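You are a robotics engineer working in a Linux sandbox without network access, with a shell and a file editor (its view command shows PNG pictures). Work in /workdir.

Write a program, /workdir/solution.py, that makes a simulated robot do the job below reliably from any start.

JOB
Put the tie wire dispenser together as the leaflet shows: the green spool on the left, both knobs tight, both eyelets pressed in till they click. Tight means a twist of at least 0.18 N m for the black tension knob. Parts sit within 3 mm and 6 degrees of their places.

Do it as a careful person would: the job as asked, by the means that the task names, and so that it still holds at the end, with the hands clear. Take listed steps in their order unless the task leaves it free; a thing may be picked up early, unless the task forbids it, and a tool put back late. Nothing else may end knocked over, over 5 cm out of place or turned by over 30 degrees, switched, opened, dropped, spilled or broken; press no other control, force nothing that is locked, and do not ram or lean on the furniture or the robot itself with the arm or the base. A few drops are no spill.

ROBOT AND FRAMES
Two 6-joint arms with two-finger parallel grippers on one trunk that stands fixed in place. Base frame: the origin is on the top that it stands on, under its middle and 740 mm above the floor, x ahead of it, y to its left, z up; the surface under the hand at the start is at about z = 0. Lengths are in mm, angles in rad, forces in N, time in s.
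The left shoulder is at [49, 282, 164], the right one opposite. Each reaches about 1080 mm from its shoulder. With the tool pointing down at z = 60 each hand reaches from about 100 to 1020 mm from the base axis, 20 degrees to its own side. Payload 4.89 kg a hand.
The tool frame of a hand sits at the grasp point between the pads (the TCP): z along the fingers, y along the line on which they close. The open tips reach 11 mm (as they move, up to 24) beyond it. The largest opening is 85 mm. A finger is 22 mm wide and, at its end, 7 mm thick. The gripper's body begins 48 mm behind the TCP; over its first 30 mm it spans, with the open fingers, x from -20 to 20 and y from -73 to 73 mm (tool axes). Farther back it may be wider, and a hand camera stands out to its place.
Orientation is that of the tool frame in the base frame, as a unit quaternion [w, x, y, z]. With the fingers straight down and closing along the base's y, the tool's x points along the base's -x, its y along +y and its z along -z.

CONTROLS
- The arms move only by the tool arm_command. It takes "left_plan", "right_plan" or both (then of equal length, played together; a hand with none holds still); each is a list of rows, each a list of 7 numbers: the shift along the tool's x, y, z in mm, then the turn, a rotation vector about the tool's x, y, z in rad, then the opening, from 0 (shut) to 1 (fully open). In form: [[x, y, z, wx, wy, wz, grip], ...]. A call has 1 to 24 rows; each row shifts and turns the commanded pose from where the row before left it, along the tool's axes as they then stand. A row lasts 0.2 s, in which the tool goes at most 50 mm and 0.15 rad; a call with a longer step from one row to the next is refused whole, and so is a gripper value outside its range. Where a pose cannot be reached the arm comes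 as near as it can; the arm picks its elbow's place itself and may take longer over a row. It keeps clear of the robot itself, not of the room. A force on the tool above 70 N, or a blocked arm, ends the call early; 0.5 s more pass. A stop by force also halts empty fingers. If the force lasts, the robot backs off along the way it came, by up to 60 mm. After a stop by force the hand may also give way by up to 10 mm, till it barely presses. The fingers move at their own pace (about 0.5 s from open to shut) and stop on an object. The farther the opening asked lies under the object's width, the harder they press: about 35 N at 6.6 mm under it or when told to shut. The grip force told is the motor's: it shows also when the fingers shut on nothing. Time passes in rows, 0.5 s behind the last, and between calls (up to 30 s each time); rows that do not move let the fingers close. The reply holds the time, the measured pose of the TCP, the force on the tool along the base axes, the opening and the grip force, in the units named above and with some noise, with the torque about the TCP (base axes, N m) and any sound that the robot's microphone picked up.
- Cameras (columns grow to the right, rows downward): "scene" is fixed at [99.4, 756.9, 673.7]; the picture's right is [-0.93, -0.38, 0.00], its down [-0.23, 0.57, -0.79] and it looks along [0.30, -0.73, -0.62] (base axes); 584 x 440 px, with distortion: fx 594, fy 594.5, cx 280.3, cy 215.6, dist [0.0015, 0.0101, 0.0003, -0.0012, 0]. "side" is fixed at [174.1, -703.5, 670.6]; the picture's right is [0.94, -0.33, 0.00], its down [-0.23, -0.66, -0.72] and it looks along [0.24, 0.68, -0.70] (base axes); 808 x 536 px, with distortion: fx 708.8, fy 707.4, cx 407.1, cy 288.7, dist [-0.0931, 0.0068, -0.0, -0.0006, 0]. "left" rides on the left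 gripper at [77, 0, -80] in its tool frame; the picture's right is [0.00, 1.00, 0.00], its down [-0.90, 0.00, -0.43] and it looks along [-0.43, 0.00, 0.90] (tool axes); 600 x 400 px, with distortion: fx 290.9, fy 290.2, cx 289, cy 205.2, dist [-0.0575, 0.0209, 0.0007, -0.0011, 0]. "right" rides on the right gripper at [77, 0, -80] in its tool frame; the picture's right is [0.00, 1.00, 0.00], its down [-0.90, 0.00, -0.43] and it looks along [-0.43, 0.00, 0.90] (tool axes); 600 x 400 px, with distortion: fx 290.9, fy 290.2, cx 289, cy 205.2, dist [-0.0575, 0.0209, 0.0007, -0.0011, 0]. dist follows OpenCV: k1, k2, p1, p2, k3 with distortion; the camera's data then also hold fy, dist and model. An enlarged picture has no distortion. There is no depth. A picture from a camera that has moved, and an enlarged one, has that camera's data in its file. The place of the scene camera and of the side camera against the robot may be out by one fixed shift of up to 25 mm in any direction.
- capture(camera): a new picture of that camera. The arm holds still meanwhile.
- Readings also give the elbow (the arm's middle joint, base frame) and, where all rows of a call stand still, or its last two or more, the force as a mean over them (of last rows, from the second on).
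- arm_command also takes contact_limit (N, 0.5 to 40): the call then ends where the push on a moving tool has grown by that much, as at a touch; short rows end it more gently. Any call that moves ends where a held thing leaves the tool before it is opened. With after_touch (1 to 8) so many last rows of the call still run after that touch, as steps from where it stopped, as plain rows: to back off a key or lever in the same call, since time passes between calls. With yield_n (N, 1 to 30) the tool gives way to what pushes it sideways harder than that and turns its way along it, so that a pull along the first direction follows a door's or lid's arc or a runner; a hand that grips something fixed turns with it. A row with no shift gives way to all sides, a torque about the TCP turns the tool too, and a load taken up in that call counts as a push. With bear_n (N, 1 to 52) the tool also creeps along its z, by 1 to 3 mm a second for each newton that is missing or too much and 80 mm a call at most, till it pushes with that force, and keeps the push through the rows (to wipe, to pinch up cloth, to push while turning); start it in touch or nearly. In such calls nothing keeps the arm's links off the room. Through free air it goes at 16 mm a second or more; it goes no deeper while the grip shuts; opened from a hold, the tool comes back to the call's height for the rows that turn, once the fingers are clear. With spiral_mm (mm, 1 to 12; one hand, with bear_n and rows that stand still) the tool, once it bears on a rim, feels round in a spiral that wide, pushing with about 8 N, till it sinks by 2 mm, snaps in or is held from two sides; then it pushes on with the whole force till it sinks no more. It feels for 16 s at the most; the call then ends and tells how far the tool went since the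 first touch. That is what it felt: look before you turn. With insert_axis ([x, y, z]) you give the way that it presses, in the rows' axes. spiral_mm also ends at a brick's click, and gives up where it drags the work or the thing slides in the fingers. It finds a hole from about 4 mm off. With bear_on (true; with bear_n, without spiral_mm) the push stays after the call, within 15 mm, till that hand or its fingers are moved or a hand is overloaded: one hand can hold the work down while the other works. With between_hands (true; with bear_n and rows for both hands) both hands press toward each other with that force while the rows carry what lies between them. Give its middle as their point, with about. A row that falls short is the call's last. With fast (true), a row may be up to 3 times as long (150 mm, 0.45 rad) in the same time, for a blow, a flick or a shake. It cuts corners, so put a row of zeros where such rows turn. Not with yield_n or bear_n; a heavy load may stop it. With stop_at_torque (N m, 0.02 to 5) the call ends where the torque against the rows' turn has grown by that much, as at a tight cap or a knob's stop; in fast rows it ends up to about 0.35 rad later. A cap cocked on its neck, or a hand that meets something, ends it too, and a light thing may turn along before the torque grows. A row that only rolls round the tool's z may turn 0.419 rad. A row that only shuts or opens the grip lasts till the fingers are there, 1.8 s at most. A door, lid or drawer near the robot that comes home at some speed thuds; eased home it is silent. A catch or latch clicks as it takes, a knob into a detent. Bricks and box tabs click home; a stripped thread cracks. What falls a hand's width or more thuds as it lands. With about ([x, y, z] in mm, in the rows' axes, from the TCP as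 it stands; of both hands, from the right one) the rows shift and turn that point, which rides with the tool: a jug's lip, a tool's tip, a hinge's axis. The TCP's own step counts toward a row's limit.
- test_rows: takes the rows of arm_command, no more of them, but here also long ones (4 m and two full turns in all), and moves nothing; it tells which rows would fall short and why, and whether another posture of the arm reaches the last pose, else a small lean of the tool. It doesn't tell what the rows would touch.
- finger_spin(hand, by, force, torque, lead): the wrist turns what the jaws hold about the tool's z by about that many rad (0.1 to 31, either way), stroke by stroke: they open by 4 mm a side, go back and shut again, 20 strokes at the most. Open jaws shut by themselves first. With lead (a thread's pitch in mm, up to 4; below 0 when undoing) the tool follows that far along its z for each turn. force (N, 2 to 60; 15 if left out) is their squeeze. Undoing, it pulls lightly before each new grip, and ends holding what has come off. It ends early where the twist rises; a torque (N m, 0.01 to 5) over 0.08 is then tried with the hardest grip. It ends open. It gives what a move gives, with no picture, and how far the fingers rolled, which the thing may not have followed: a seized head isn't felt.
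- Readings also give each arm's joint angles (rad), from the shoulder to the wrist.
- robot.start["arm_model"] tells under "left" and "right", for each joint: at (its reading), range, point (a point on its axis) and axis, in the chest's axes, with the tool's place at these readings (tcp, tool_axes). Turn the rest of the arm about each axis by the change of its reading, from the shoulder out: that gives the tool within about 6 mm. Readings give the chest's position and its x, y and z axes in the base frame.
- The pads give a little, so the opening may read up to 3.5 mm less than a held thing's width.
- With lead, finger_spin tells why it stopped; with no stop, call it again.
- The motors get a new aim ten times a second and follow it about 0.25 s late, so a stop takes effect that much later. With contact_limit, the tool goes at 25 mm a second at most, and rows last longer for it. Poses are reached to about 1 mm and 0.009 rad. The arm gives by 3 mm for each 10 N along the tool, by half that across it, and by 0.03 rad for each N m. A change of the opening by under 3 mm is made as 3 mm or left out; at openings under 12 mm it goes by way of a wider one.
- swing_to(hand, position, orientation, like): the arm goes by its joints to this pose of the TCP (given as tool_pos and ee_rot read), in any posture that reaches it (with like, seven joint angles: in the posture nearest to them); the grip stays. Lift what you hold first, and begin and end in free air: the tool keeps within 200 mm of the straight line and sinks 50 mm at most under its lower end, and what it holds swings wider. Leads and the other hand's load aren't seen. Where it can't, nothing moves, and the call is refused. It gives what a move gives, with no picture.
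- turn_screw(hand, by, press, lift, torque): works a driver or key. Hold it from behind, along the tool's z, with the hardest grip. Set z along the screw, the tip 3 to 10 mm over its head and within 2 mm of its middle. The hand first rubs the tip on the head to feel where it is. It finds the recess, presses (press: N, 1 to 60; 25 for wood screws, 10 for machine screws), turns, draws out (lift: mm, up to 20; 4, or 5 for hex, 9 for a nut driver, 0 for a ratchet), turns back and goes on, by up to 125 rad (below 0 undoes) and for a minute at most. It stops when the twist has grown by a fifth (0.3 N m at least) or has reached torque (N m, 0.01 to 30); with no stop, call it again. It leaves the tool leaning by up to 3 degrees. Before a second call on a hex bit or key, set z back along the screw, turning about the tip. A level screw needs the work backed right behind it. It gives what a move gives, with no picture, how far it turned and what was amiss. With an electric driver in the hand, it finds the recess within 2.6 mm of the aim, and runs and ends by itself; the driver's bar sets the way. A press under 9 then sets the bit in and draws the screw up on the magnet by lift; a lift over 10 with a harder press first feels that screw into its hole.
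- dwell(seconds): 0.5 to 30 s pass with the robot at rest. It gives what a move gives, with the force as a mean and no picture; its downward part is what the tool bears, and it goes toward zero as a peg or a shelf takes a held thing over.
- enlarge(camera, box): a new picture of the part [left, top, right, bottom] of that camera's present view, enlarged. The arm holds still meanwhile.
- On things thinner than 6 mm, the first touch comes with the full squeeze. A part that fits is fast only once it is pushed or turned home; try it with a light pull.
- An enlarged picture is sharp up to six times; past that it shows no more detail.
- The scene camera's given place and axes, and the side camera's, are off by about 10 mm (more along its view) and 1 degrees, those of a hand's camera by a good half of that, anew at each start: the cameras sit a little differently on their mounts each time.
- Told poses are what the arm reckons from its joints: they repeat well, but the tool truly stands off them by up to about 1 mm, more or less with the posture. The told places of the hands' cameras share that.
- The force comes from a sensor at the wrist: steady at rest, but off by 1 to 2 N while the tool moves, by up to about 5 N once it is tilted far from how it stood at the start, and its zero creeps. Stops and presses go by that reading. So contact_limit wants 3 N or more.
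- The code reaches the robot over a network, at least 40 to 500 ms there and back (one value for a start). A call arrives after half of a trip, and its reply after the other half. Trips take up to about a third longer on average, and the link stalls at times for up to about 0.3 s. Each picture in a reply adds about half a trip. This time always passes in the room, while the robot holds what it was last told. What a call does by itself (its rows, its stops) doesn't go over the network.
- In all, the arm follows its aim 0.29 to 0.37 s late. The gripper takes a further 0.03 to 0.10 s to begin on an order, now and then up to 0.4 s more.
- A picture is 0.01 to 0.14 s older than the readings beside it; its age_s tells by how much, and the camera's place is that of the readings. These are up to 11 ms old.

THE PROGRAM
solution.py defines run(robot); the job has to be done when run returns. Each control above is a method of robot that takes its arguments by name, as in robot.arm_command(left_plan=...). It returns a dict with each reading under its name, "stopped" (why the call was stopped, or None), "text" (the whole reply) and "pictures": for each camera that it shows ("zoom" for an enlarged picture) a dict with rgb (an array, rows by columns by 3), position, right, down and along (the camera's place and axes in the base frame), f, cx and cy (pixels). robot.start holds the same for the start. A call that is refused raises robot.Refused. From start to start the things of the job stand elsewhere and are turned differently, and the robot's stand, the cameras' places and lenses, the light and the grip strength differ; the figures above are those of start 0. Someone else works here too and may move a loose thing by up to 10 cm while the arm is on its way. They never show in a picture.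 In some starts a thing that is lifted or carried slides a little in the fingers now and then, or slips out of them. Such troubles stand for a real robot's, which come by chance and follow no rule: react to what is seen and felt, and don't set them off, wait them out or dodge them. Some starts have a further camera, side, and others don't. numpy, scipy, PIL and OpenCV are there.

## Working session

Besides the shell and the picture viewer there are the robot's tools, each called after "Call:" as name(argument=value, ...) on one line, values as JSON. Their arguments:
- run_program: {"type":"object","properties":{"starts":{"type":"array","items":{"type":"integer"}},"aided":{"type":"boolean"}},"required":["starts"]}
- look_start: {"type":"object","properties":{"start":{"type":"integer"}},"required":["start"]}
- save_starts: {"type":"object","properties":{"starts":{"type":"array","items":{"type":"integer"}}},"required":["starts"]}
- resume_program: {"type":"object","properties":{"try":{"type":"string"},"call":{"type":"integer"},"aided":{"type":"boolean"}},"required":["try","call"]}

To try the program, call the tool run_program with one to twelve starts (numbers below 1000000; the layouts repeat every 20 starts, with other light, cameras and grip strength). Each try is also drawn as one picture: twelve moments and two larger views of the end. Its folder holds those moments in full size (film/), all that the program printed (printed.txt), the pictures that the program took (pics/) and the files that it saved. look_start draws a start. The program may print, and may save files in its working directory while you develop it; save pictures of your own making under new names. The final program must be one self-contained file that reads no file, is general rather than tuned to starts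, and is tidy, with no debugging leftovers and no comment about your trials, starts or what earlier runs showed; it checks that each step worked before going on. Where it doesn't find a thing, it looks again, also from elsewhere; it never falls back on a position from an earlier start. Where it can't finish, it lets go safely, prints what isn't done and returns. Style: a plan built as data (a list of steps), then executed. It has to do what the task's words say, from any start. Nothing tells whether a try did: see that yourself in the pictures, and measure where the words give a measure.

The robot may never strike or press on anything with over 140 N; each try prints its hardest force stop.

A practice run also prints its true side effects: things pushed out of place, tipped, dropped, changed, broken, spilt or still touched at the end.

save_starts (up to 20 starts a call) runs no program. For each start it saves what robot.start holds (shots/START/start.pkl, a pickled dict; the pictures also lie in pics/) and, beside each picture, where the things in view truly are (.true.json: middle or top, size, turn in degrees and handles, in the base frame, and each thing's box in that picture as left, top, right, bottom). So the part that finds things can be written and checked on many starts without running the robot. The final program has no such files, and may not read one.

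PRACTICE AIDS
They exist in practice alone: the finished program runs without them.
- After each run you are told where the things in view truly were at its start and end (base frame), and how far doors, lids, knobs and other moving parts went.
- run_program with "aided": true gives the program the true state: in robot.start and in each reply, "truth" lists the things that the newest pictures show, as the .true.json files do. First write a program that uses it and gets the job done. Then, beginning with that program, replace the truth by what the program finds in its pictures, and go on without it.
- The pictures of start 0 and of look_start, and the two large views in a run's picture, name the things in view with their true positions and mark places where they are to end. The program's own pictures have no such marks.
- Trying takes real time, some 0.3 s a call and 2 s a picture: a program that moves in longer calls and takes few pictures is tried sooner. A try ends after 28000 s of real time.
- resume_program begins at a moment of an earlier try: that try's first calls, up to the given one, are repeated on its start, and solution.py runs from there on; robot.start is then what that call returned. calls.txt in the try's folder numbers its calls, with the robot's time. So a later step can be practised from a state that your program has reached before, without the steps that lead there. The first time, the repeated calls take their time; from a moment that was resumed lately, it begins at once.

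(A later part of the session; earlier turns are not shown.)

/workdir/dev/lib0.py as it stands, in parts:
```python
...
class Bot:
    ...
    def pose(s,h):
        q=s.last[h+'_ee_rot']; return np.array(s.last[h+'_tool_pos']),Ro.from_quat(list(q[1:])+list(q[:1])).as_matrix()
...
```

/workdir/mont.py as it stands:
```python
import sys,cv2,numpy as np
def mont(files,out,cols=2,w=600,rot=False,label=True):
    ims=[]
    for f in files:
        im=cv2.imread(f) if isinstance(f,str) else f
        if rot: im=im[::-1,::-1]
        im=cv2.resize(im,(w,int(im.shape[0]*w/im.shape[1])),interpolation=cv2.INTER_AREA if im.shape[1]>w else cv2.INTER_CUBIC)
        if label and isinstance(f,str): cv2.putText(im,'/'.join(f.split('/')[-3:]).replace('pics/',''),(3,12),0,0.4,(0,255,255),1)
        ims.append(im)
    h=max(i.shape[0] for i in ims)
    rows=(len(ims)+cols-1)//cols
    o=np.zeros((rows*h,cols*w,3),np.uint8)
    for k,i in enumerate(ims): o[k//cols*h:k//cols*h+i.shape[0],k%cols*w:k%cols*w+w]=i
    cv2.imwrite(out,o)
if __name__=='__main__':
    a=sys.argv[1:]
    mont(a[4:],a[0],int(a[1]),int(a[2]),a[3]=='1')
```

```bash
cd /workdir; python3 - <<'E'
import pickle,numpy as np
np.set_printoptions(precision=1,suppress=True,linewidth=200)
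D=pickle.load(open('runs/006_start0/D.pkl','rb'))
c=np.zeros(6); p0=D[0][2]
for d in D:
    c+=d[0]
    print(d[0][:3],d[0][3]*1000,'err',(d[2]-p0)*[-1,1,-1]-c[:3],(d[3]-c[3:])*1000)
E
python3 mont.py v/a.png 5 360 0 $(ls runs/006_start0/pics/*zoom.png | head -21) $(ls runs/006_start0/pics/*zoom.png | tail -4)
```

```text
[0 0 0] 0 err [-0.  0. -0.] [0. 2. 0.]
[0.2 0.  0. ] 0.0 err [-0.2 -0.1  0.1] [0. 2. 0.]
[0.2 0.  0. ] 0.0 err [-0.4  0.  -0. ] [0. 2. 0.]
[0.2 0.  0. ] 0.0 err [ 0.1 -0.4 -0. ] [0. 2. 0.]
[0.2 0.  0. ] 0.0 err [-0.1 -0.3 -0. ] [0. 2. 0.]
[0.2 0.  0. ] 0.0 err [-0.3 -0.3 -0. ] [0. 2. 0.]
[0.2 0.  0. ] 0.0 err [-0.5 -0.3 -0. ] [0. 2. 0.]
[0.2 0.  0. ] 0.0 err [-0.7 -0.3 -0. ] [0. 2. 0.]
[0.2 0.  0. ] 0.0 err [ 0.6 -0.1  0.2] [0. 2. 0.]
[0.2 0.  0. ] 0.0 err [ 0.4 -0.1  0.2] [0. 2. 0.]
[0.2 0.  0. ] 0.0 err [ 0.2 -0.1  0.2] [0. 2. 0.]
[0.  0.6 0. ] 0.0 err [ 0.2 -0.7  0.2] [0. 2. 0.]
[0.  0.6 0. ] 0.0 err [ 0.4 -0.2 -0. ] [0. 2. 0.]
[0.  0.6 0. ] 0.0 err [-0.4 -0.6 -0. ] [0. 2. 0.]
[0.  0.6 0. ] 0.0 err [ 0.2 -0.2 -0. ] [0. 2. 0.]
[0.  0.6 0. ] 0.0 err [ 0.2 -0.9 -0. ] [0. 2. 0.]
[0.  0.6 0. ] 0.0 err [ 0.4 -0.3  0.2] [0. 2. 0.]
[0.  0.6 0. ] 0.0 err [-0.4  0.1  0.4] [0. 2. 0.]
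[0.  0.6 0. ] 0.0 err [-0.4 -0.6  0.3] [0. 2. 0.]
[0. 0. 2.] 0.0 err [-0.2 -0.3  0.5] [0. 2. 0.]
[0. 0. 2.] 0.0 err [-0.3 -0.4 -0.6] [0. 2. 0.]
[0. 0. 2.] 0.0 err [-0.2 -0.3 -0.7] [0. 2. 0.]
[0. 0. 2.] 0.0 err [-0.4 -0.5 -0.2] [0. 2. 0.]
[0. 0. 2.] 0.0 err [-0.3 -0.3 -0.4] [0. 2. 0.]
[0. 0. 2.] 0.0 err [-0.5 -0.5 -0.1] [0. 2. 0.]
[0. 0. 2.] 0.0 err [-0.5 -0.5 -0.2] [0. 2. 0.]
[0. 0. 2.] 0.0 err [-0.3 -0.3 -0.2] [0. 2. 0.]
[0. 0. 2.] 0.0 err [-0.3 -0.4  0. ] [0. 2. 0.]
[0. 0. 2.] 0.0 err [-0.4 -0.4  0. ] [0. 2. 0.]
[ 0.  0. 10.] 0.0 err [-0.5 -0.4 -0.3] [0. 2. 0.]
[  0.   0. -10.] 0.0 err [ 0.  -0.4  0.5] [0. 2. 0.]
[ 0.  0. 10.] 0.0 err [-0.4 -0.3  0.1] [0. 2. 0.]
[  0.   0. -10.] 0.0 err [-0.2 -0.3  0.5] [0. 2. 0.]
[ 0.  0. 10.] 0.0 err [-0.4 -0.5  0.4] [0. 2. 0.]
[  0.   0. -10.] 0.0 err [ 0.1 -0.3  0.5] [0. 2. 0.]
[ 0.  0. 10.] 0.0 err [-0.4 -0.4  0.1] [0. 2. 0.]
[  0.   0. -10.] 0.0 err [-0.1 -0.2 -0.3] [0. 2. 0.]
[ 0.  0. 10.] 0.0 err [-0.1 -0.3 -0.3] [0. 2. 0.]
[  0.   0. -10.] 0.0 err [ 0.2 -0.1  0.1] [0. 2. 0.]
[ 0.  0. 12.] 0.0 err [-0.3 -0.4 -0.4] [0. 2. 0.]
[  0.   0. -12.] 0.0 err [ 0.2 -0.2  0.7] [0. 2. 0.]
[ 0.  0. 12.] 0.0 err [-0.2 -0.3  0. ] [0. 2. 0.]
[  0.   0. -12.] 0.0 err [ 0.1 -0.3  0.2] [0. 2. 0.]
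[ 0.  0. 12.] 0.0 err [-0.5 -0.5 -0.2] [0. 2. 0.]
[  0.   0. -12.] 0.0 err [ 0.2 -0.3  0.7] [0. 2. 0.]
[0. 0. 0.] 4.0 err [ 0.1 -0.3  0.7] [-4.  2.  0.]
[0. 0. 0.] 4.0 err [-0.1 -0.4 -0.5] [-0. -2.  0.]
[0. 0. 0.] 4.0 err [-0.1 -0.4 -0.5] [-4. -2.  0.]
[0. 0. 0.] 4.0 err [-0.1 -0.3 -0.5] [-0. -6.  0.]
[0. 0. 0.] 4.0 err [ 0.  -0.3 -0.5] [-4. -6.  0.]
[0. 0. 0.] 4.0 err [-0.1 -0.3 -0.4] [ 2. -2.  0.]
[0 0 0] 0 err [ 0.1 -0.2 -0.3] [ 2. -2.  0.]
[0 0 0] 0 err [ 0.1 -0.2 -0.3] [ 2. -2.  0.]
[0 0 0] 0 err [ 0.1 -0.2 -0.3] [ 2. -2.  0.]
```

View /workdir/v/a.png

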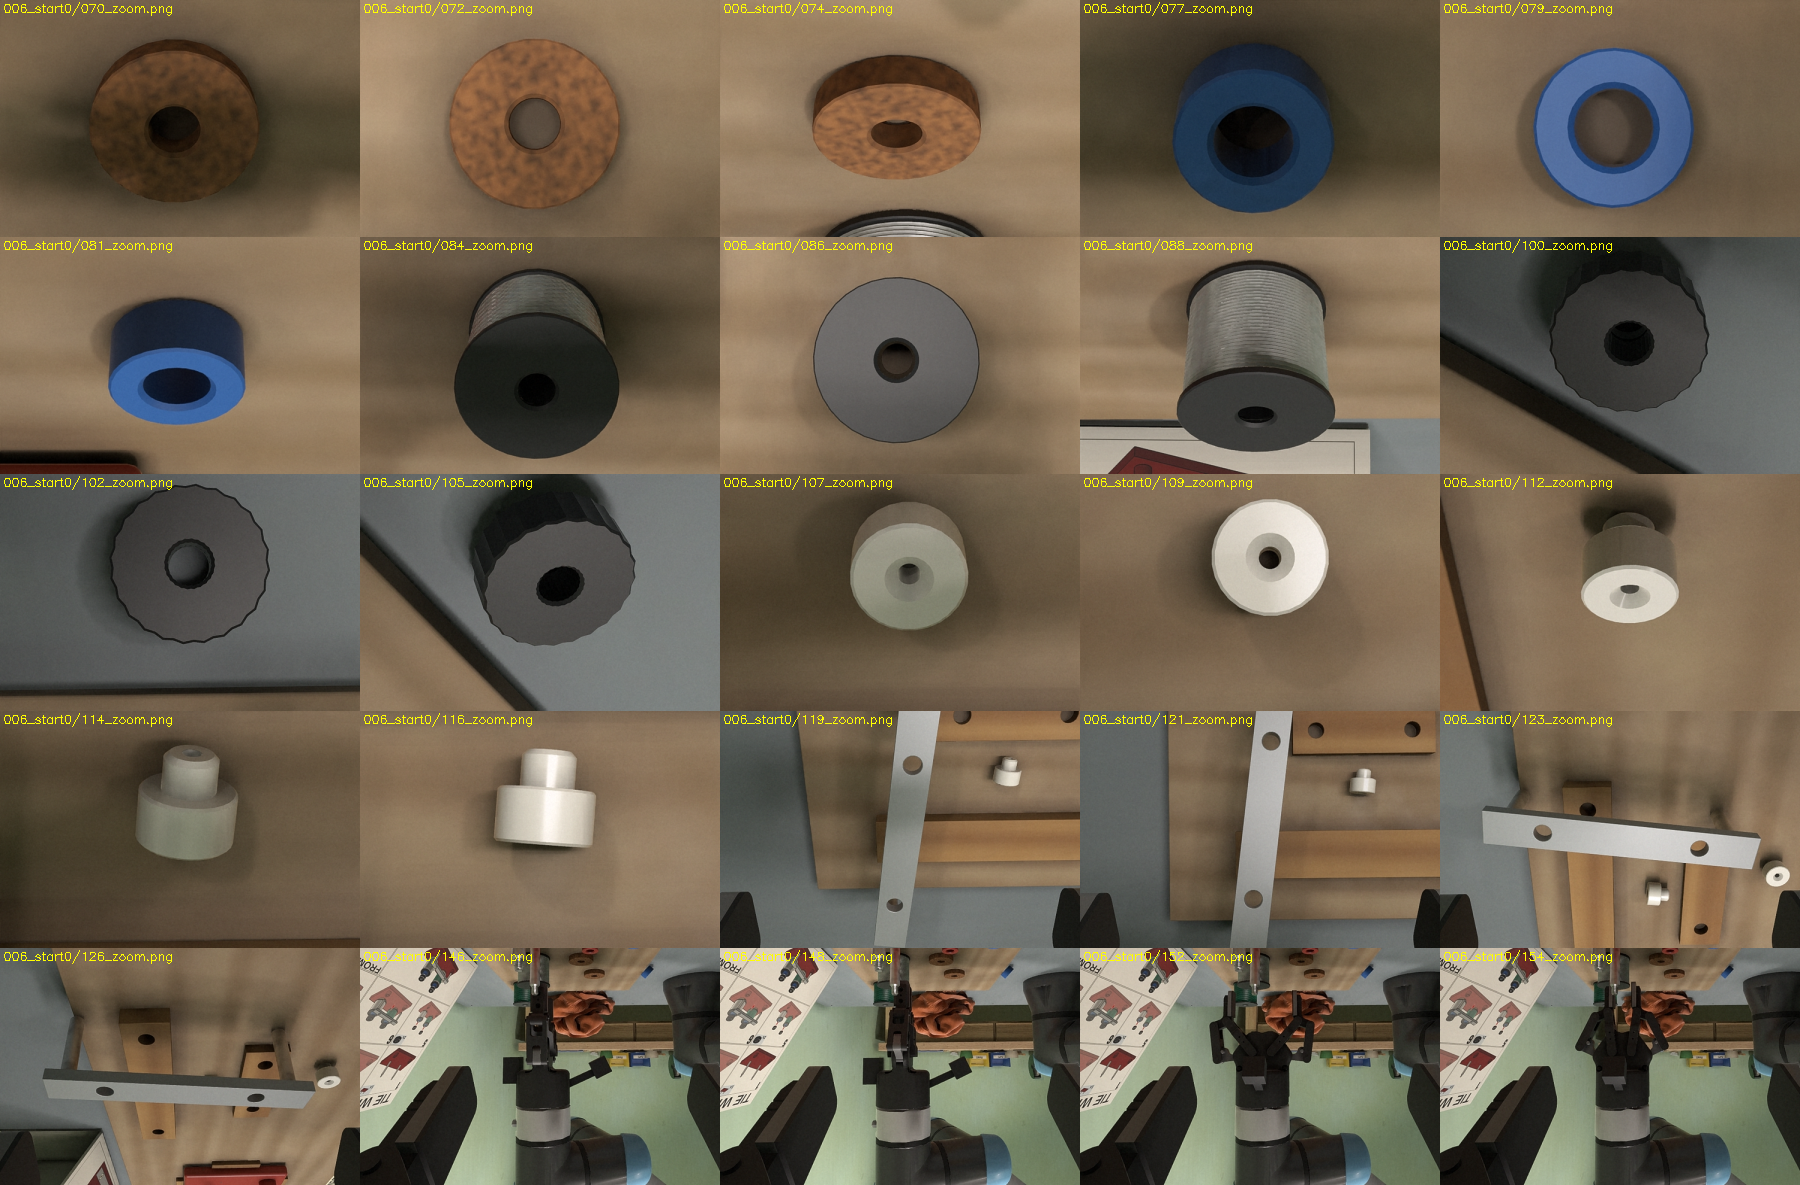

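```bash
cd /workdir; python3 - <<'E'
import cv2,numpy as np,pickle
from mont import mont
L=pickle.load(open('runs/006_start0/log.pkl','rb'))
G=[l for l in L if l['tag']=='gripper']; Fi=[l for l in L if l['tag']=='fing']
def g(im): return (255*(im[...,::-1]/255.)**0.55).astype(np.uint8)
ims=[]
for k,l in enumerate(G):
    if k==1: continue
    p=l['pic']; im=g(p['rgb']).copy(); s=2; im=cv2.resize(im,None,fx=s,fy=s,interpolation=cv2.INTER_CUBIC)
    A=np.array([p['right'],p['down'],p['along']])
    for x in range(-100,101,20):
        for z in range(-200,41,20):
            X=np.array([400-x,150,100-z]); c=A@(X-p['position']); u=(p['f']*c[:2]/c[2]+[p['cx'],p['cy']]+.5)*s
            cv2.circle(im,(int(u[0]),int(u[1])),2,(0,255,255) if x%100==0 and z%100==0 else (0,0,255),-1)
    ims.append(im[0:640,350:900])
mont(ims,'v/a.png',3,550)
mont([g(l['pic']['rgb']) for l in Fi],'v/b.png',3,550)
a=cv2.imread('v/a.png');b=cv2.imread('v/b.png');cv2.imwrite('v/a.png',np.vstack([a,b]))
E
```

```text
(no output)
```

View /workdir/v/a.png

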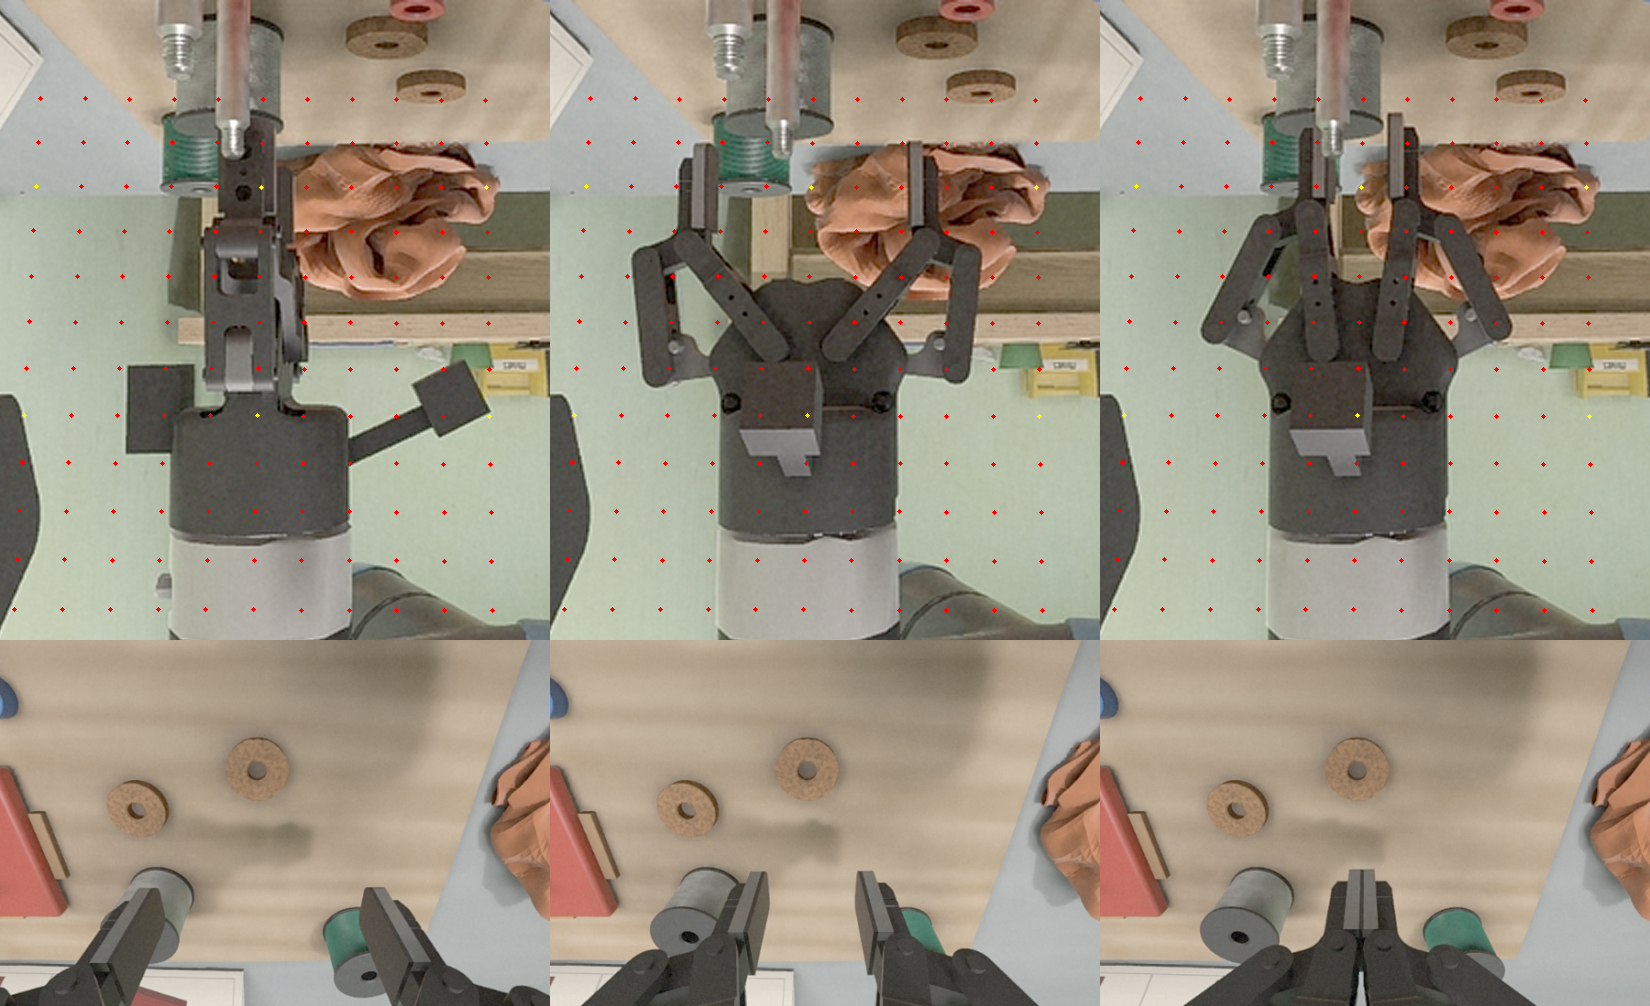

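```bash
cd /workdir; mkdir -p src; cat > src/10_geometry.py <<'E'
# ---------------------------------------------------------------------------
# Geometry
# ---------------------------------------------------------------------------
X_AXIS, Y_AXIS, UP = np.eye(3)


def rot(vector):
    return Rotation.from_rotvec(vector).as_matrix()


def rotvec(matrix):
    return Rotation.from_matrix(matrix).as_rotvec()


def norm(v):
    return np.linalg.norm(v, axis=-1)


def unit(v):
    v = np.asarray(v, float)
    return v / np.maximum(norm(v), 1e-9)[..., None]


def angle(a, b):
    return np.arccos(np.clip(np.sum(unit(a) * unit(b), -1), -1, 1))


def turn_onto(a, b):
    """The least rotation that takes direction a to direction b."""
    axis = np.cross(a, b)
    if norm(axis) < 1e-9:
        axis = np.cross(a, X_AXIS if abs(a[0]) < 0.9 else Y_AXIS)
    return rot(unit(axis) * angle(a, b))


def downward(yaw=0.0, pitch=0.0):
    """Tool axes with the fingers down; a positive pitch swings them toward the camera's side."""
    return rot(UP * yaw) @ np.diag([-1.0, 1.0, -1.0]) @ rot(Y_AXIS * pitch)


class Pose:
    """A rigid placement: position p and axes R."""

    def __init__(self, p=(0, 0, 0), R=np.eye(3)):
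        self.p, self.R = np.array(p, float), np.array(R, float)

    def __matmul__(self, other):
        return Pose(self.world(other.p), self.R @ other.R)

    @property
    def z(self):
        return self.R[:, 2]

    def inverse(self):
        return Pose(-self.p @ self.R, self.R.T)

    def world(self, points):
        return np.asarray(points, float) @ self.R.T + self.p

    def local(self, points):
        return (np.asarray(points, float) - self.p) @ self.R

    def shifted(self, shift):
        return Pose(self.p + shift, self.R)

    def toward(self, other, share):
        turn = rot(rotvec(self.R.T @ other.R) * share)
        return Pose(self.p + (other.p - self.p) * share, self.R @ turn)

    def gap(self, other):
        """Distance and angle to another pose."""
        return norm(other.p - self.p), norm(rotvec(self.R.T @ other.R))


def circle(x, y, z, radius, count):
    a = (np.arange(count) + 0.5) * 2 * np.pi / count
    radial = np.stack([np.cos(a), np.sin(a), 0 * a], 1)
    return radial * radius + [x, y, z], np.cross(UP, radial)


def line(a, b, spacing):
    a, b = np.asarray(a, float), np.asarray(b, float)
    count = int(np.clip(norm(b - a) / spacing + 0.3, 2, 60))
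    share = (np.arange(count)[:, None] + 0.5) / count
    return a + (b - a) * share, np.tile(unit(b - a), (count, 1))


class Shape:
    """A solid of upright rods (x, y, z0, z1, r) and boxes (x0, x1, y0, y1, z0, z1).

    rims (x, y, z, r) are circles seen on its faces; spacing is that of its edge samples.
    """

    def __init__(self, rods=(), boxes=(), rims=(), spacing=2.5):
        self.rods = np.array(rods, float).reshape(-1, 5)
        self.boxes = np.sort(np.array(boxes, float).reshape(-1, 3, 2), axis=2)
        self.spacing = spacing
        circles = [(x, y, z, r) for x, y, z0, z1, r in self.rods for z in (z0, z1)] + list(rims)
        edges = [circle(*c, int(np.clip(6.3 * c[3] / spacing, 16, 48))) for c in circles]
        for box in self.boxes:
            corners = np.array(list(itertools.product(*box)))
            edges += [line(corners[i], corners[i | bit], spacing)
                      for i in range(8) for bit in (1, 2, 4) if not i & bit]
        self.points, self.tangents = (np.concatenate(e) for e in zip(*edges))
        self.radius = norm(self.points).max()

    def outline(self, eye):
        """Points and tangents of all edges, with the rods' flanks as they show from eye."""
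        edges = [(self.points, self.tangents)]
        for x, y, z0, z1, r in self.rods:
            bearing = np.arctan2(eye[1] - y, eye[0] - x)
            spread = np.arccos(r / max(np.hypot(eye[0] - x, eye[1] - y), r))
            for a in (bearing - spread, bearing + spread):
                foot = [x + r * np.cos(a), y + r * np.sin(a)]
                edges.append(line(foot + [z0], foot + [z1], self.spacing))
        return (np.concatenate(e) for e in zip(*edges))

    def hides(self, points, eye, grow=-0.15):
        """Which of the points the solid, grown by that much, hides from eye."""
        ray = eye - points + 1e-9
        hidden = np.zeros(len(points), bool)
        for box in self.boxes:
            t = np.sort((box + [-grow, grow] - points[:, :, None]) / ray[:, :, None], axis=2)
            hidden |= np.maximum(t[:, :, 0].max(1), 0) < np.minimum(t[:, :, 1].min(1), 1)
        for x, y, z0, z1, r in self.rods:
            t = np.sort(([z0 - grow, z1 + grow] - points[:, 2:]) / ray[:, 2:], axis=1)
            offset, flat = points[:, :2] - [x, y], ray[:, :2]
            a = np.sum(flat ** 2, 1)
            middle = -np.sum(offset * flat, 1) / a
            half = np.sqrt(np.maximum(middle ** 2 - (np.sum(offset ** 2, 1) - (r + grow) ** 2) / a, 0))
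            hidden |= (np.maximum(np.maximum(t[:, 0], middle - half), 0)
                       < np.minimum(np.minimum(t[:, 1], middle + half), 1))
        return hidden

    def distance(self, points):
        """Signed distance of points from the solid."""
        excesses = [np.abs(points - box.mean(1)) - np.ptp(box, axis=1) / 2 for box in self.boxes]
        excesses += [np.stack([norm(points[..., :2] - [x, y]) - r,
                               np.abs(points[..., 2] - (z0 + z1) / 2) - (z1 - z0) / 2], -1)
                     for x, y, z0, z1, r in self.rods]
        return np.min([norm(np.maximum(e, 0)) + np.minimum(e.max(-1), 0) for e in excesses], axis=0)


E
cat > src/00_head.py <<'E'
"""Assembles the tie wire dispenser as its leaflet shows."""
import itertools
from dataclasses import dataclass, field
from functools import cached_property, lru_cache

import cv2
import numpy as np
from scipy.spatial.transform import Rotation


E
python3 - <<'E'
import pickle,numpy as np
np.set_printoptions(precision=4,suppress=True,linewidth=200)
L=pickle.load(open('runs/006_start0/log.pkl','rb'))+pickle.load(open('runs/005_start0/log.pkl','rb'))
M=np.array([np.r_[l['R'].T@(l['pic']['position']-l['p']),l['R'].T@l['pic']['along'],l['R'].T@l['pic']['right']] for l in L])
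print(M.mean(0),M.std(0),np.abs(M-M.mean(0)).max(0),sep='\n')
print([ (l['tag'],l['pic']['f'],l['pic']['cx'],l['pic']['cy'],l['pic']['rgb'].shape) for l in L[:4]])
E
python3 mont.py v/a.png 3 600 0 runs/006_start0/pics/{081,109,116,102,086,126}_zoom.png runs/005_start0/pics/{054,058,073}_zoom.png
```

```text
[ 77.2031   0.3492 -79.9281  -0.4311  -0.0013   0.9023  -0.0016   1.       0.0007]
[0.2733 0.4923 0.3662 0.0012 0.0016 0.0006 0.001  0.     0.0017]
[0.6048 0.9241 1.001  0.0031 0.0029 0.0014 0.0019 0.0001 0.0034]
[('pad', 1108.2, 293.8, 200.6, (396, 600, 3)), ('pad', 1118.5, 299.6, 194.7, (396, 600, 3)), ('pad', 1298.1, 297.3, 198.7, (396, 600, 3)), ('collar', 1684.9, 299.7, 204.9, (396, 600, 3))]
```

View /workdir/v/a.png

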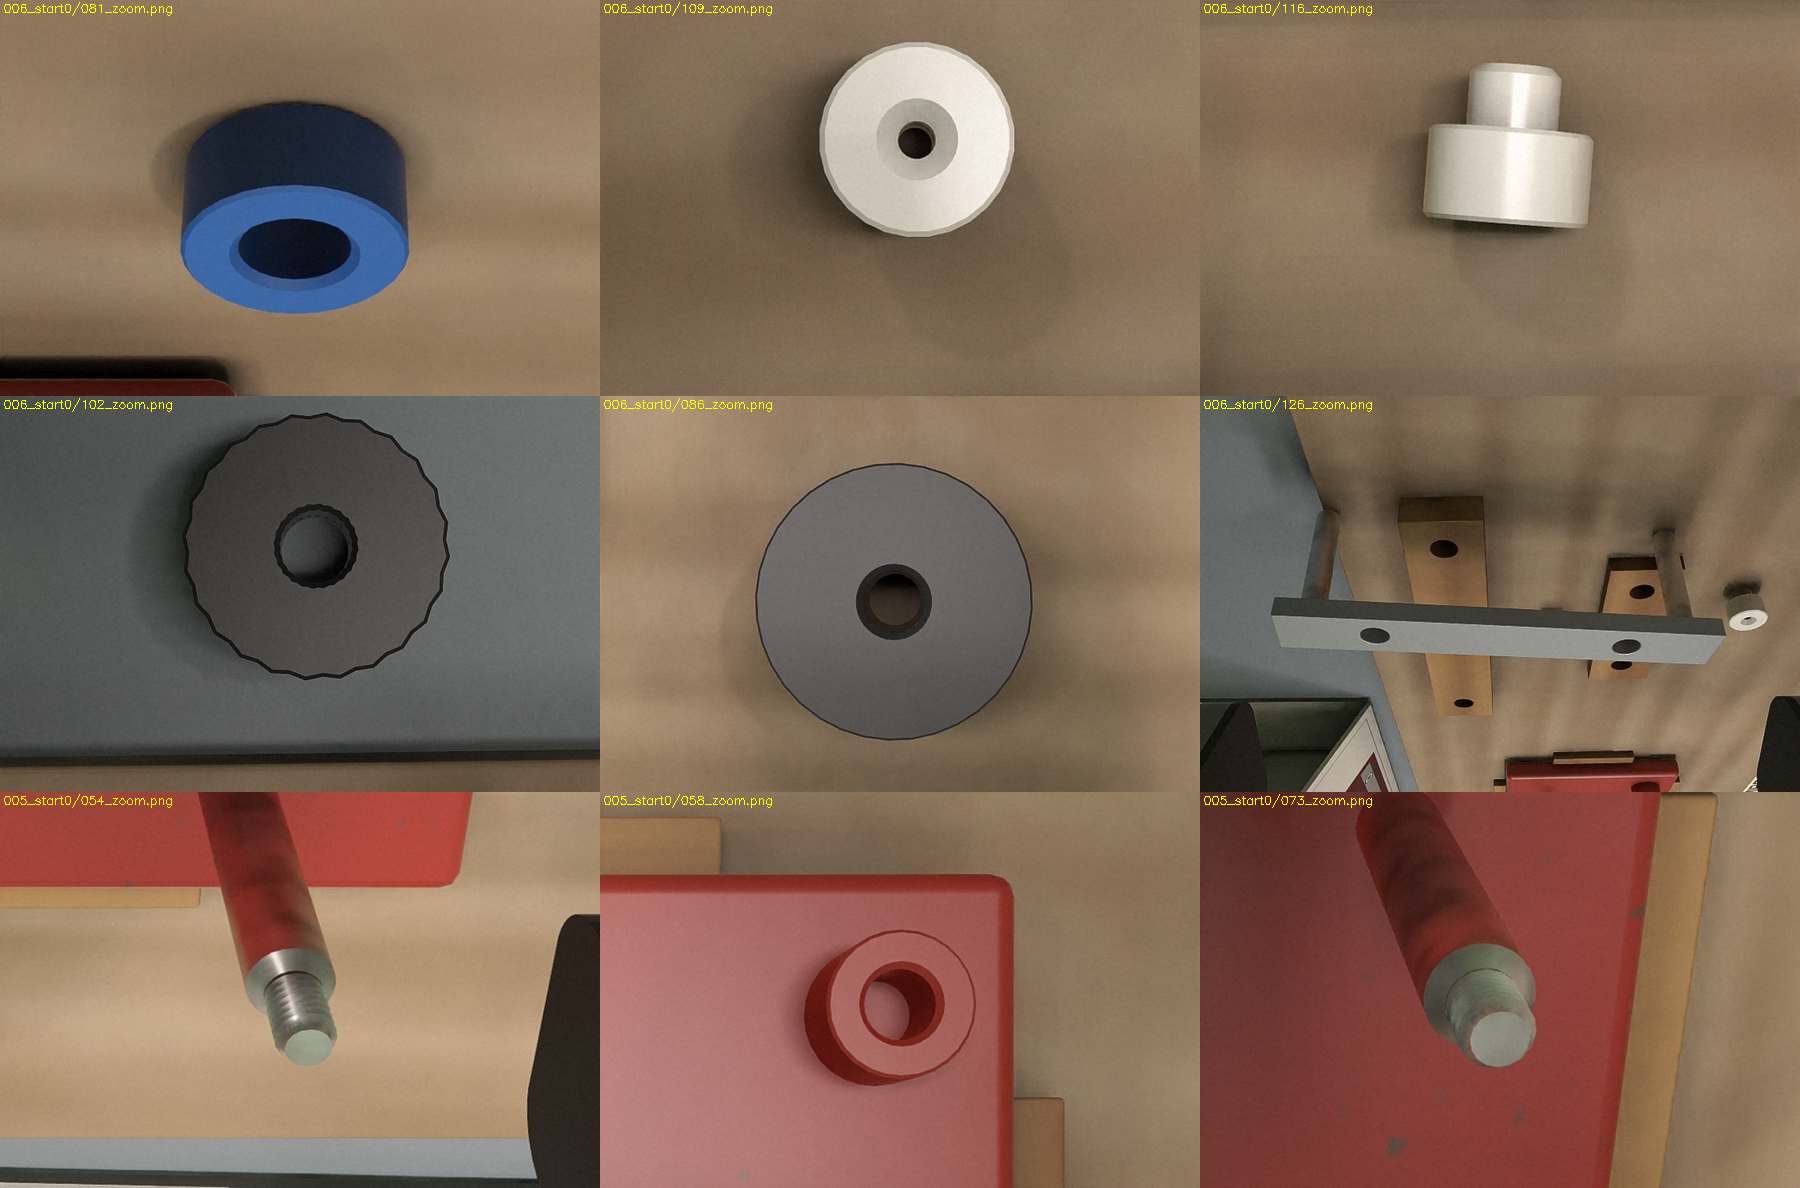

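```bash
cd /workdir; python3 - <<'E'
import pickle,numpy as np
from scipy.spatial.transform import Rotation as Ro
np.set_printoptions(precision=1,suppress=True,linewidth=200)
L=pickle.load(open('runs/005_start0/log.pkl','rb'))
L=L[:12]+L[15::5]+pickle.load(open('runs/006_start0/log.pkl','rb'))[::2]
A0=np.array([[0,1,0],[-.9023,0,-.4311],[-.4311,0,.9023]]).T
for l in L:
    p=l['pic'];A=np.array([p['right'],p['down'],p['along']]).T
    print(l['hand'][0],l['tag'][:5],l['p'],l['R'].T@(p['position']-l['p'])-[77,0,-80],Ro.from_matrix(l['R'].T@A@A0.T).as_rotvec()*1000,'base',p['position']-l['p']-l['R']@[77,0,-80],p['age_s'])
E
```

```text
l foot [329.7  29.8 195.4] [0.6 0.8 0.3] [ 1.5 -1.9  1.8] base [-0.6  0.8 -0.3] 0.041
l feat [329.7  29.8 195.4] [0.6 1.  0.3] [ 2.8 -1.8  1.8] base [-0.6  1.  -0.3] 0.047
l feat [329.7  29.8 195.4] [0.5 1.  0.4] [ 3.5 -1.8  1.5] base [-0.5  1.  -0.4] 0.03
l feat [329.7  29.8 195.4] [0.5 1.  0.4] [ 3.8 -1.8  1.4] base [-0.5  1.  -0.4] 0.036
l feat [329.7  29.8 195.4] [0.5 1.  0.4] [ 3.9 -1.8  1.4] base [-0.5  1.  -0.4] 0.053
l foot [400.4  30.8 195.2] [0.4 0.2 0.6] [-0.9  0.   0. ] base [-0.6  0.2 -0.3] 0.03
l feat [400.4  30.8 195.2] [0.4 0.2 0.6] [-1.  -0.2 -0.1] base [-0.6  0.2 -0.4] 0.046
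l feat [400.4  30.8 195.2] [0.4 0.2 0.6] [-1.1 -0.5 -0.1] base [-0.6  0.2 -0.4] 0.053
l feat [400.4  30.8 195.2] [-0.3  0.7  0.4] [-1.  -0.8 -0.1] base [ 0.1  0.7 -0.5] 0.035
l feat [400.4  30.8 195.2] [-0.3  0.7  0.4] [-1.  -0.7 -0.1] base [ 0.1  0.7 -0.5] 0.052
l foot [343.7  57.3 193.7] [ 0.7 -0.1  0.2] [-0.9 -0.6  1.8] base [-0.5  0.5 -0.2] 0.05
l feat [343.7  57.3 193.7] [ 0.6 -0.1  0.2] [-0.8 -0.2  1.2] base [-0.5  0.4 -0.2] 0.033
l foot [364.6  65.9 194.1] [ 0.4 -0.6 -0. ] [-1.8  1.9  0.8] base [-0.6  0.4  0. ] 0.047
l foot [340.6   4.  194.6] [-0.3  1.   0.4] [1.6 0.5 2.3] base [-0.5  0.9 -0.4] 0.036
l foot [362.8  -4.3 194.6] [-0.1  0.7  0.1] [2.  1.7 1.7] base [-0.7  0.1 -0.1] 0.034
l foot [285.5  30.3 176.5] [ 0.4  0.9 -0.5] [-0.1  0.5  3.5] base [-0.5  0.9  0.3] 0.041
l pad [347.  209.6  91.9] [ 0.4  0.5 -0.1] [-1.1 -1.7  0.8] base [-0.4  0.5  0.1] 0.025
l pad [287.6 209.9 102.1] [ 0.4 -0.1  0.1] [-0.4 -1.3  0.9] base [-0.3 -0.1 -0.3] 0.045
l colla [302.2 133.2  84.2] [0.5 0.6 0.5] [ 1.8 -3.   1.2] base [-0.6  0.6 -0.2] 0.043
l spool [406.4 211.1 156.7] [0.6 0.4 0.6] [-0.9 -3.3  1.4] base [-0.6  0.4 -0.6] 0.051
l spool [351.2 212.2 134.8] [ 0.3  0.7 -0.1] [-0.1  0.3  1.1] base [-0.3  0.7 -0.1] 0.037
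l fing [349.9 300.4 120.5] [0.2 0.5 0.4] [-0.4 -0.7  1.4] base [-0.2  0.5 -0.4] 0.047
r knob [ 191.8 -199.7   81.3] [-0.1 -0.2 -0.1] [-0.2 -0.7  2.5] base [ 0.2 -0.2  0.1] 0.034
r knob [ 202.3 -237.3   84. ] [ 0.1  0.3 -0.3] [ 1.8 -0.5  0.8] base [-0.3 -0.   0.3] 0.051
r eye [ 357.7 -277.6   87. ] [ 0.1 -0.2  0. ] [-0.6 -0.1  1.6] base [-0.1 -0.2  0. ] 0.027
r eyely [ 408.3 -255.4  113.4] [ 0.3 -0.   0.1] [-0.6 -2.   1.2] base [-0.3 -0.  -0.1] 0.036
r bridg [ 401.6 -330.3  205.7] [ 0.2  0.  -0.1] [0.7 0.2 1.7] base [-0.2  0.   0.1] 0.048
r bridg [ 441.  -369.   206.5] [ 0.1  0.3 -0.1] [2.  1.  1.8] base [-0.3 -0.1  0.1] 0.054
r foot [327.3  30.6 191.1] [ 0.1 -0.2  0.4] [-0.3 -1.   2.4] base [-0.1 -0.2 -0.4] 0.036
r foot [343.    2.9 194.5] [ 0.5  0.4 -0.4] [ 1.9 -0.6  1. ] base [-0.6 -0.2  0.4] 0.045
r foot [339.8  55.5 194.5] [ 0.  -0.5  0.1] [-1.9 -0.   0.5] base [-0.4 -0.3 -0.1] 0.022
r gripp [ 350.4 -150.9  200.5] [-0.   0.3 -0.2] [ 4.   0.9 -0.2] base [-0.3 -0.2  0.1] 0.023
r gripp [ 350.4 -150.9  200.5] [-0.   0.3 -0.2] [ 4.   0.9 -0.2] base [-0.3 -0.2  0.1] 0.035
```

```bash
cd /workdir; cat > dev/v0.py <<'E'
# development-only: edge fitter with free dimensions
import pickle,sys,numpy as np
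exec(open('src/00_head.py').read()+open('src/10_geometry.py').read())
from scipy.optimize import least_squares
np.set_printoptions(precision=2,suppress=True,linewidth=200)
MOUNT=Pose([77,0,-80],np.array([[0,1,0],[-.9023,0,-.4311],[-.4311,0,.9023]]).T)
class V:
    def __init__(s,l):
        p=l['pic']; s.l=l; s.hand=l['hand']; s.rgb=p['rgb']; s.f=p['f']; s.c=np.array([p['cx'],p['cy']])
        A=np.array([p['right'],p['down'],p['along']]).T; u,_,vt=np.linalg.svd(A); s.told=Pose(p['position'],u@vt)
        g=np.log(cv2.GaussianBlur(s.rgb.astype(np.float32),(0,0),0.9)+18)
        lum=g.mean(2); ch=cv2.GaussianBlur(g-lum[...,None],(0,0),0.9)
        s.ch=np.dstack([lum,(ch[...,0]-ch[...,1])*1.6,ch[...,2]*2.4]).astype(np.float32)
    def cam(s,m): return s.told@Pose(m[:3],rot(np.array(m[3:])/100))
    def proj(s,X,m):
        x=s.cam(m).local(X); return s.f*x[...,:2]/x[...,2:]+s.c
    def search(s,u,n,L):
        k=np.arange(-L-2,L+3); t=n[:,::-1]*[1,-1]
        pr=0
        for o in(-1.5,0,1.5):
            q=(u[:,None]+k[None,:,None]*n[:,None]+o*t[:,None]).astype(np.float32)
            pr=pr+cv2.remap(s.ch,q[...,0],q[...,1],cv2.INTER_LINEAR,borderMode=cv2.BORDER_REPLICATE)/3
        g=norm(pr[:,2:]-pr[:,:-2])/2; a,b,c=g[:,:-2],g[:,1:-1],g[:,2:]
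        d=k[2:-2]+0.5*(a-c)/np.minimum(a-2*b+c,-1e-9)
        sc=((b>=a)&(b>c)&(b>0.012))*np.sqrt(np.minimum(b,.15))*np.exp(-.5*(d/(L*.6))**2)
        i=sc.argmax(1); r=np.arange(len(u)); return d[r,i],b[r,i]*(sc[r,i]>0)
def fit(build,x0,views,ranges,free=None,verbose=True):
    """build(x,view)->(list of (shape,pose), mount)"""
    x=np.array(x0,float); free=np.arange(len(x)) if free is None else np.array(free)
    def pts(x,v):
        objs,m=build(x,v); eye=v.cam(m).p; P=[];T=[]
        for sh,po in objs:
            p,t=sh.outline(po.local(eye)); P.append(po.world(p)); T.append(t@po.R.T)
        return np.concatenate(P),np.concatenate(T),objs,m,eye
    for rg in ranges:
        M=[]
        for v in views:
            P,T,objs,m,eye=pts(x,v); u=v.proj(P,m); t=unit(v.proj(P+T*.1,m)-u); n=t[:,::-1]*[1,-1]
            ok=(u>4).all(1)&(u<np.array(v.rgb.shape[1::-1])-5).all(1)
            for sh,po in objs: ok&=~sh.hides(po.local(P),po.local(eye))
            if not ok.any(): M.append(None); continue
            mm=np.median(norm(P[ok]-eye))/v.f
            d,g=v.search(u[ok],n[ok],int(max(2,rg/mm))); idx=np.where(ok)[0][g>0]
            M.append((idx,(u[ok]+d[:,None]*n[ok])[g>0],n[idx],mm,np.sqrt(np.minimum(g[g>0]/.05,1)),len(P)))
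        def res(y):
            z=x.copy(); z[free]=y; R=[]
            for v,mt in zip(views,M):
                if mt is None: continue
                P,T,objs,m,eye=pts(z,v); idx,q,n,mm,w,N=mt
                R.append(w*mm*((v.proj(P[np.minimum(idx,len(P)-1)],m)-q)*n).sum(1))
            return np.concatenate(R+[(y-x[free])*.01])
        r=least_squares(res,x[free],loss='cauchy',f_scale=max(.12,rg/5),max_nfev=6,diff_step=None); x[free]=r.x
        if verbose: print(rg,len(r.fun),'med',np.median(np.abs(r.fun)).round(3))
    def draw(v):
        P,T,objs,m,eye=pts(x,v); ok=np.ones(len(P),bool)
        for sh,po in objs: ok&=~sh.hides(po.local(P),po.local(eye))
        im=(255*(v.rgb[...,::-1]/255.)**.7).astype(np.uint8).copy()
        for u in v.proj(P[ok],m): cv2.circle(im,tuple((u*16).astype(int)),20,(0,255,0),-1,cv2.LINE_AA,4)
        return im
    return x,draw
E
cat > dev/cal.py <<'E'
exec(open('dev/v0.py').read())
from mont import mont
L=pickle.load(open('runs/005_start0/log.pkl','rb'))+[l for l in pickle.load(open('runs/006_start0/log.pkl','rb')) if l['tag']=='foot']
VS=[V(l) for l in L]
names='sx sy px py top sock rs rh shoulder rtip hx hy rspin rstub'.split()
def build(x,v):
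    sx,sy,px,py,top,sock,rs,rh,sh,rt,hx,hy,rsp,rst=x[18:]
    rods=[];rims=[]
    for s in(-1,1):
        rods+=[(sx,s*sy,top,sock,rs),(px,s*py,top,sh,rsp),(px,s*py,sh+2,94,rst)]
        rims+=[(sx,s*sy,sock,rh),(px,s*py,95,rt)]
    S=Shape(rods,[(-hx,hx,-hy,hy,1,top-.8)],rims,spacing=2.4)
    return [(S,Pose(x[:3],rot(x[3:6]/100)))],(x[6:12] if v.hand=='left' else x[12:18])
x0=[375,30,14,0,0,0]+[0]*12+[-44,72,27,48,12,26,11,6,82,3,64.2,94.2,6,4]
if __name__=='__main__':
    big=[v for v in VS if v.l['tag']=='foot']
    x,draw=fit(build,x0,big,[10,8,6,4,3],free=list(range(6,18)))
    x,draw=fit(build,x,big,[4,3,2],free=[0,1,2]+list(range(5,24)))
    print(x[:6],x[6:12],x[12:18],dict(zip(names,x[18:].round(2).tolist())))
    x,draw=fit(build,x,VS,[2,1,.7,.5])
    print(x[:6],x[6:12],x[12:18],dict(zip(names,x[18:].round(2).tolist())))
    pickle.dump(x,open('dev/cal0.pkl','wb'))
    mont([draw(VS[i]) for i in(0,1,3,7,16,18,30,33,37)],'v/a.png',3,600)
E
time PYTHONPATH=. python3 dev/cal.py
```

```text
Traceback (most recent call last):
  File "/workdir/dev/cal.py", line 1, in <module>
    exec(open('dev/v0.py').read())
    ~~~~^^^^^^^^^^^^^^^^^^^^^^^^^^
  File "<string>", line 3, in <module>
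  File "<string>", line 6, in <module>
ModuleNotFoundError: No module named 'cv2'

real	0m0.103s
user	0m0.157s
sys	0m0.012s
```

View /workdir/v/a.png

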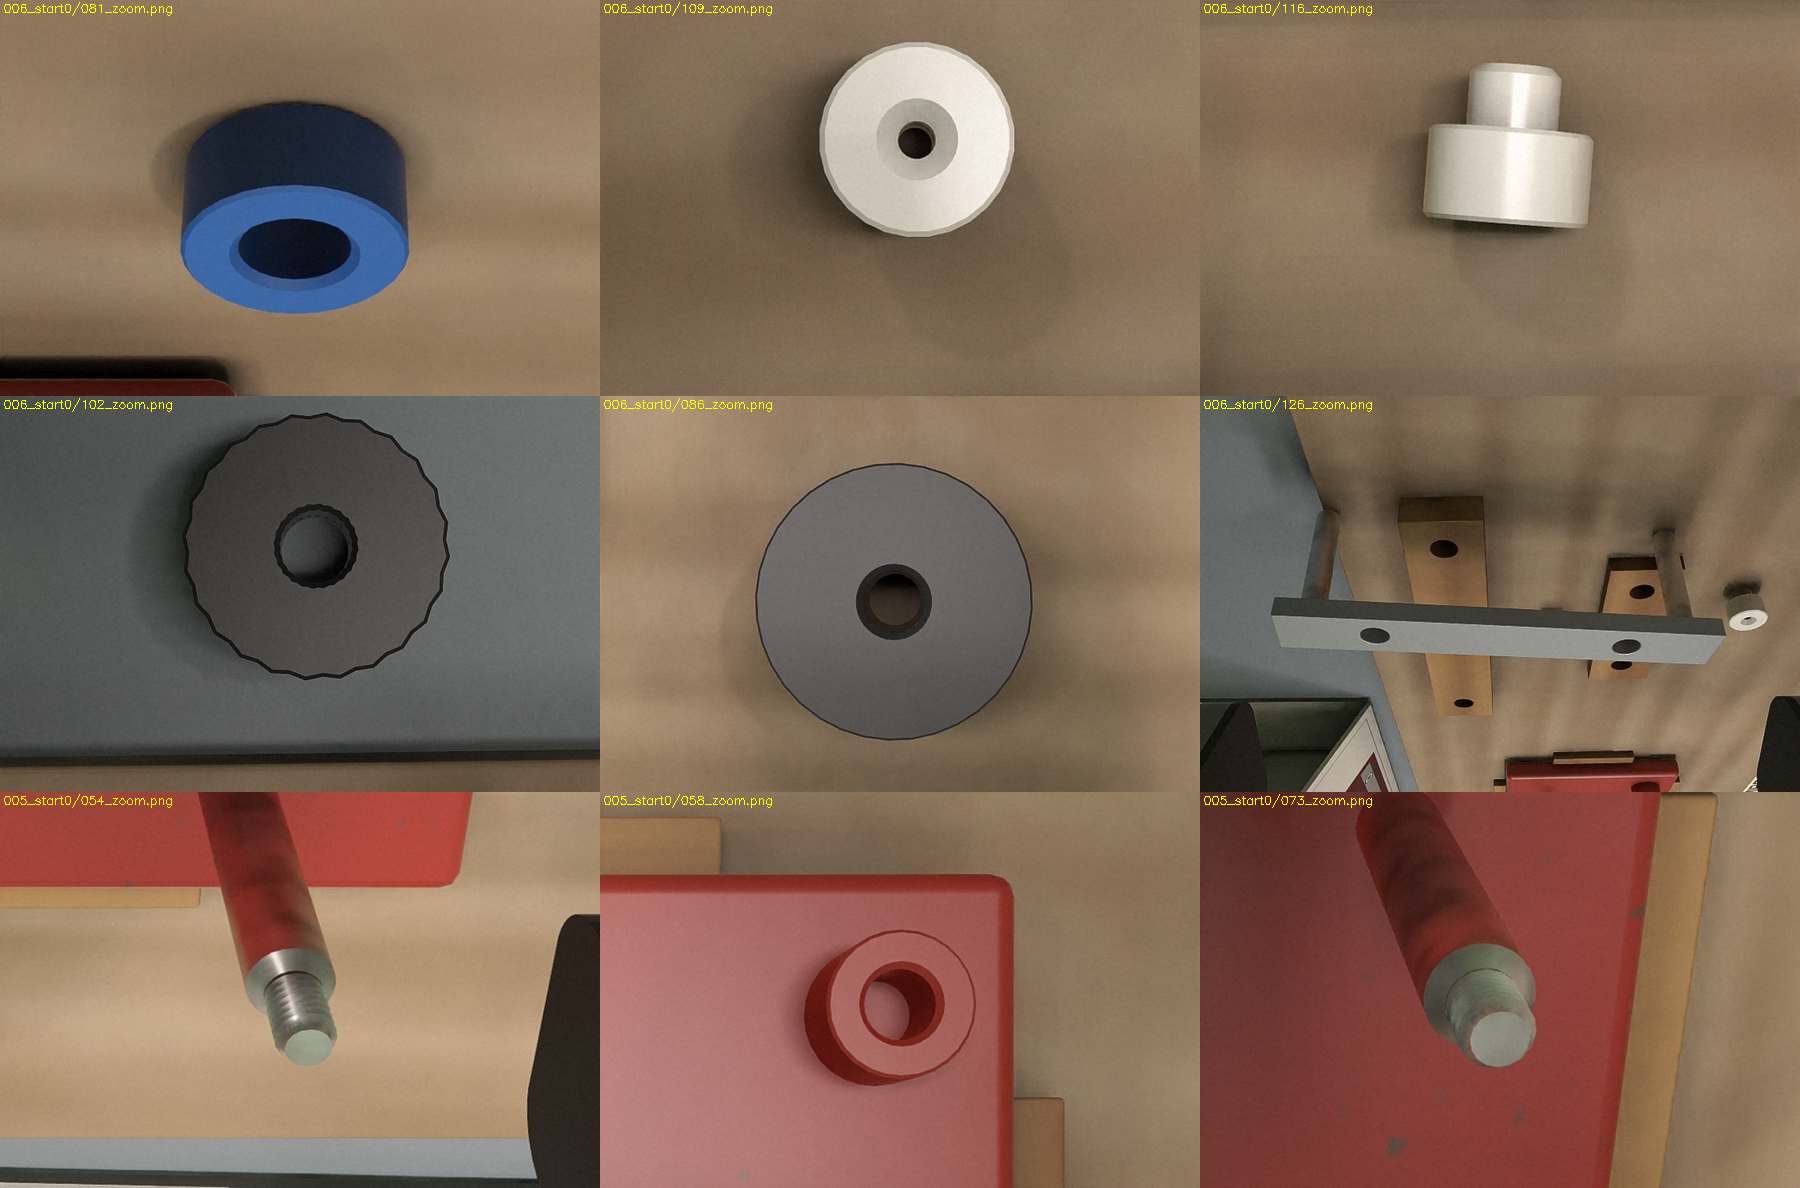

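```bash
cd /workdir; cp mont.py dev/mont.py; time python3 dev/cal.py
```

```text
10 7668 med 1.005
8 7623 med 0.755
6 7646 med 0.657
4 7643 med 0.567
3 7614 med 0.495
4 7636 med 0.452
3 7629 med 0.368
2 7549 med 0.333
[374.38  30.76  14.93   0.     0.     0.1 ] [ 1.61 -0.68  2.52  0.15 -0.09  0.29] [-1.04  6.59  5.51  0.32  0.14  1.04] {'sx': -42.32, 'sy': 72.38, 'px': 27.1, 'py': 47.85, 'top': 13.05, 'sock': 26.87, 'rs': 11.0, 'rh': 6.0, 'shoulder': 82.0, 'rtip': 3.0, 'hx': 64.2, 'hy': 94.2, 'rspin': 6.0, 'rstub': 4.0}
2 11155 med 0.275
1 10541 med 0.234
0.7 10381 med 0.211
0.5 10123 med 0.197
[374.25  30.92  14.88   0.05  -0.     0.1 ] [ 1.66 -0.98  2.56 -0.   -0.08  0.25] [-0.97  6.54  5.35  0.33  0.17  1.04] {'sx': -42.05, 'sy': 72.34, 'px': 27.02, 'py': 47.8, 'top': 13.03, 'sock': 27.12, 'rs': 10.85, 'rh': 5.9, 'shoulder': 82.23, 'rtip': 3.04, 'hx': 64.43, 'hy': 94.33, 'rspin': 5.86, 'rstub': 3.79}
real	0m29.506s
user	0m33.913s
sys	0m0.358s
```

```bash
cd /workdir; python3 -c "
import cv2; a=cv2.imread('v/a.png'); cv2.imwrite('v/a.png',cv2.resize(a,None,fx=.75,fy=.75,interpolation=cv2.INTER_AREA))"
```

```text
(no output)
```

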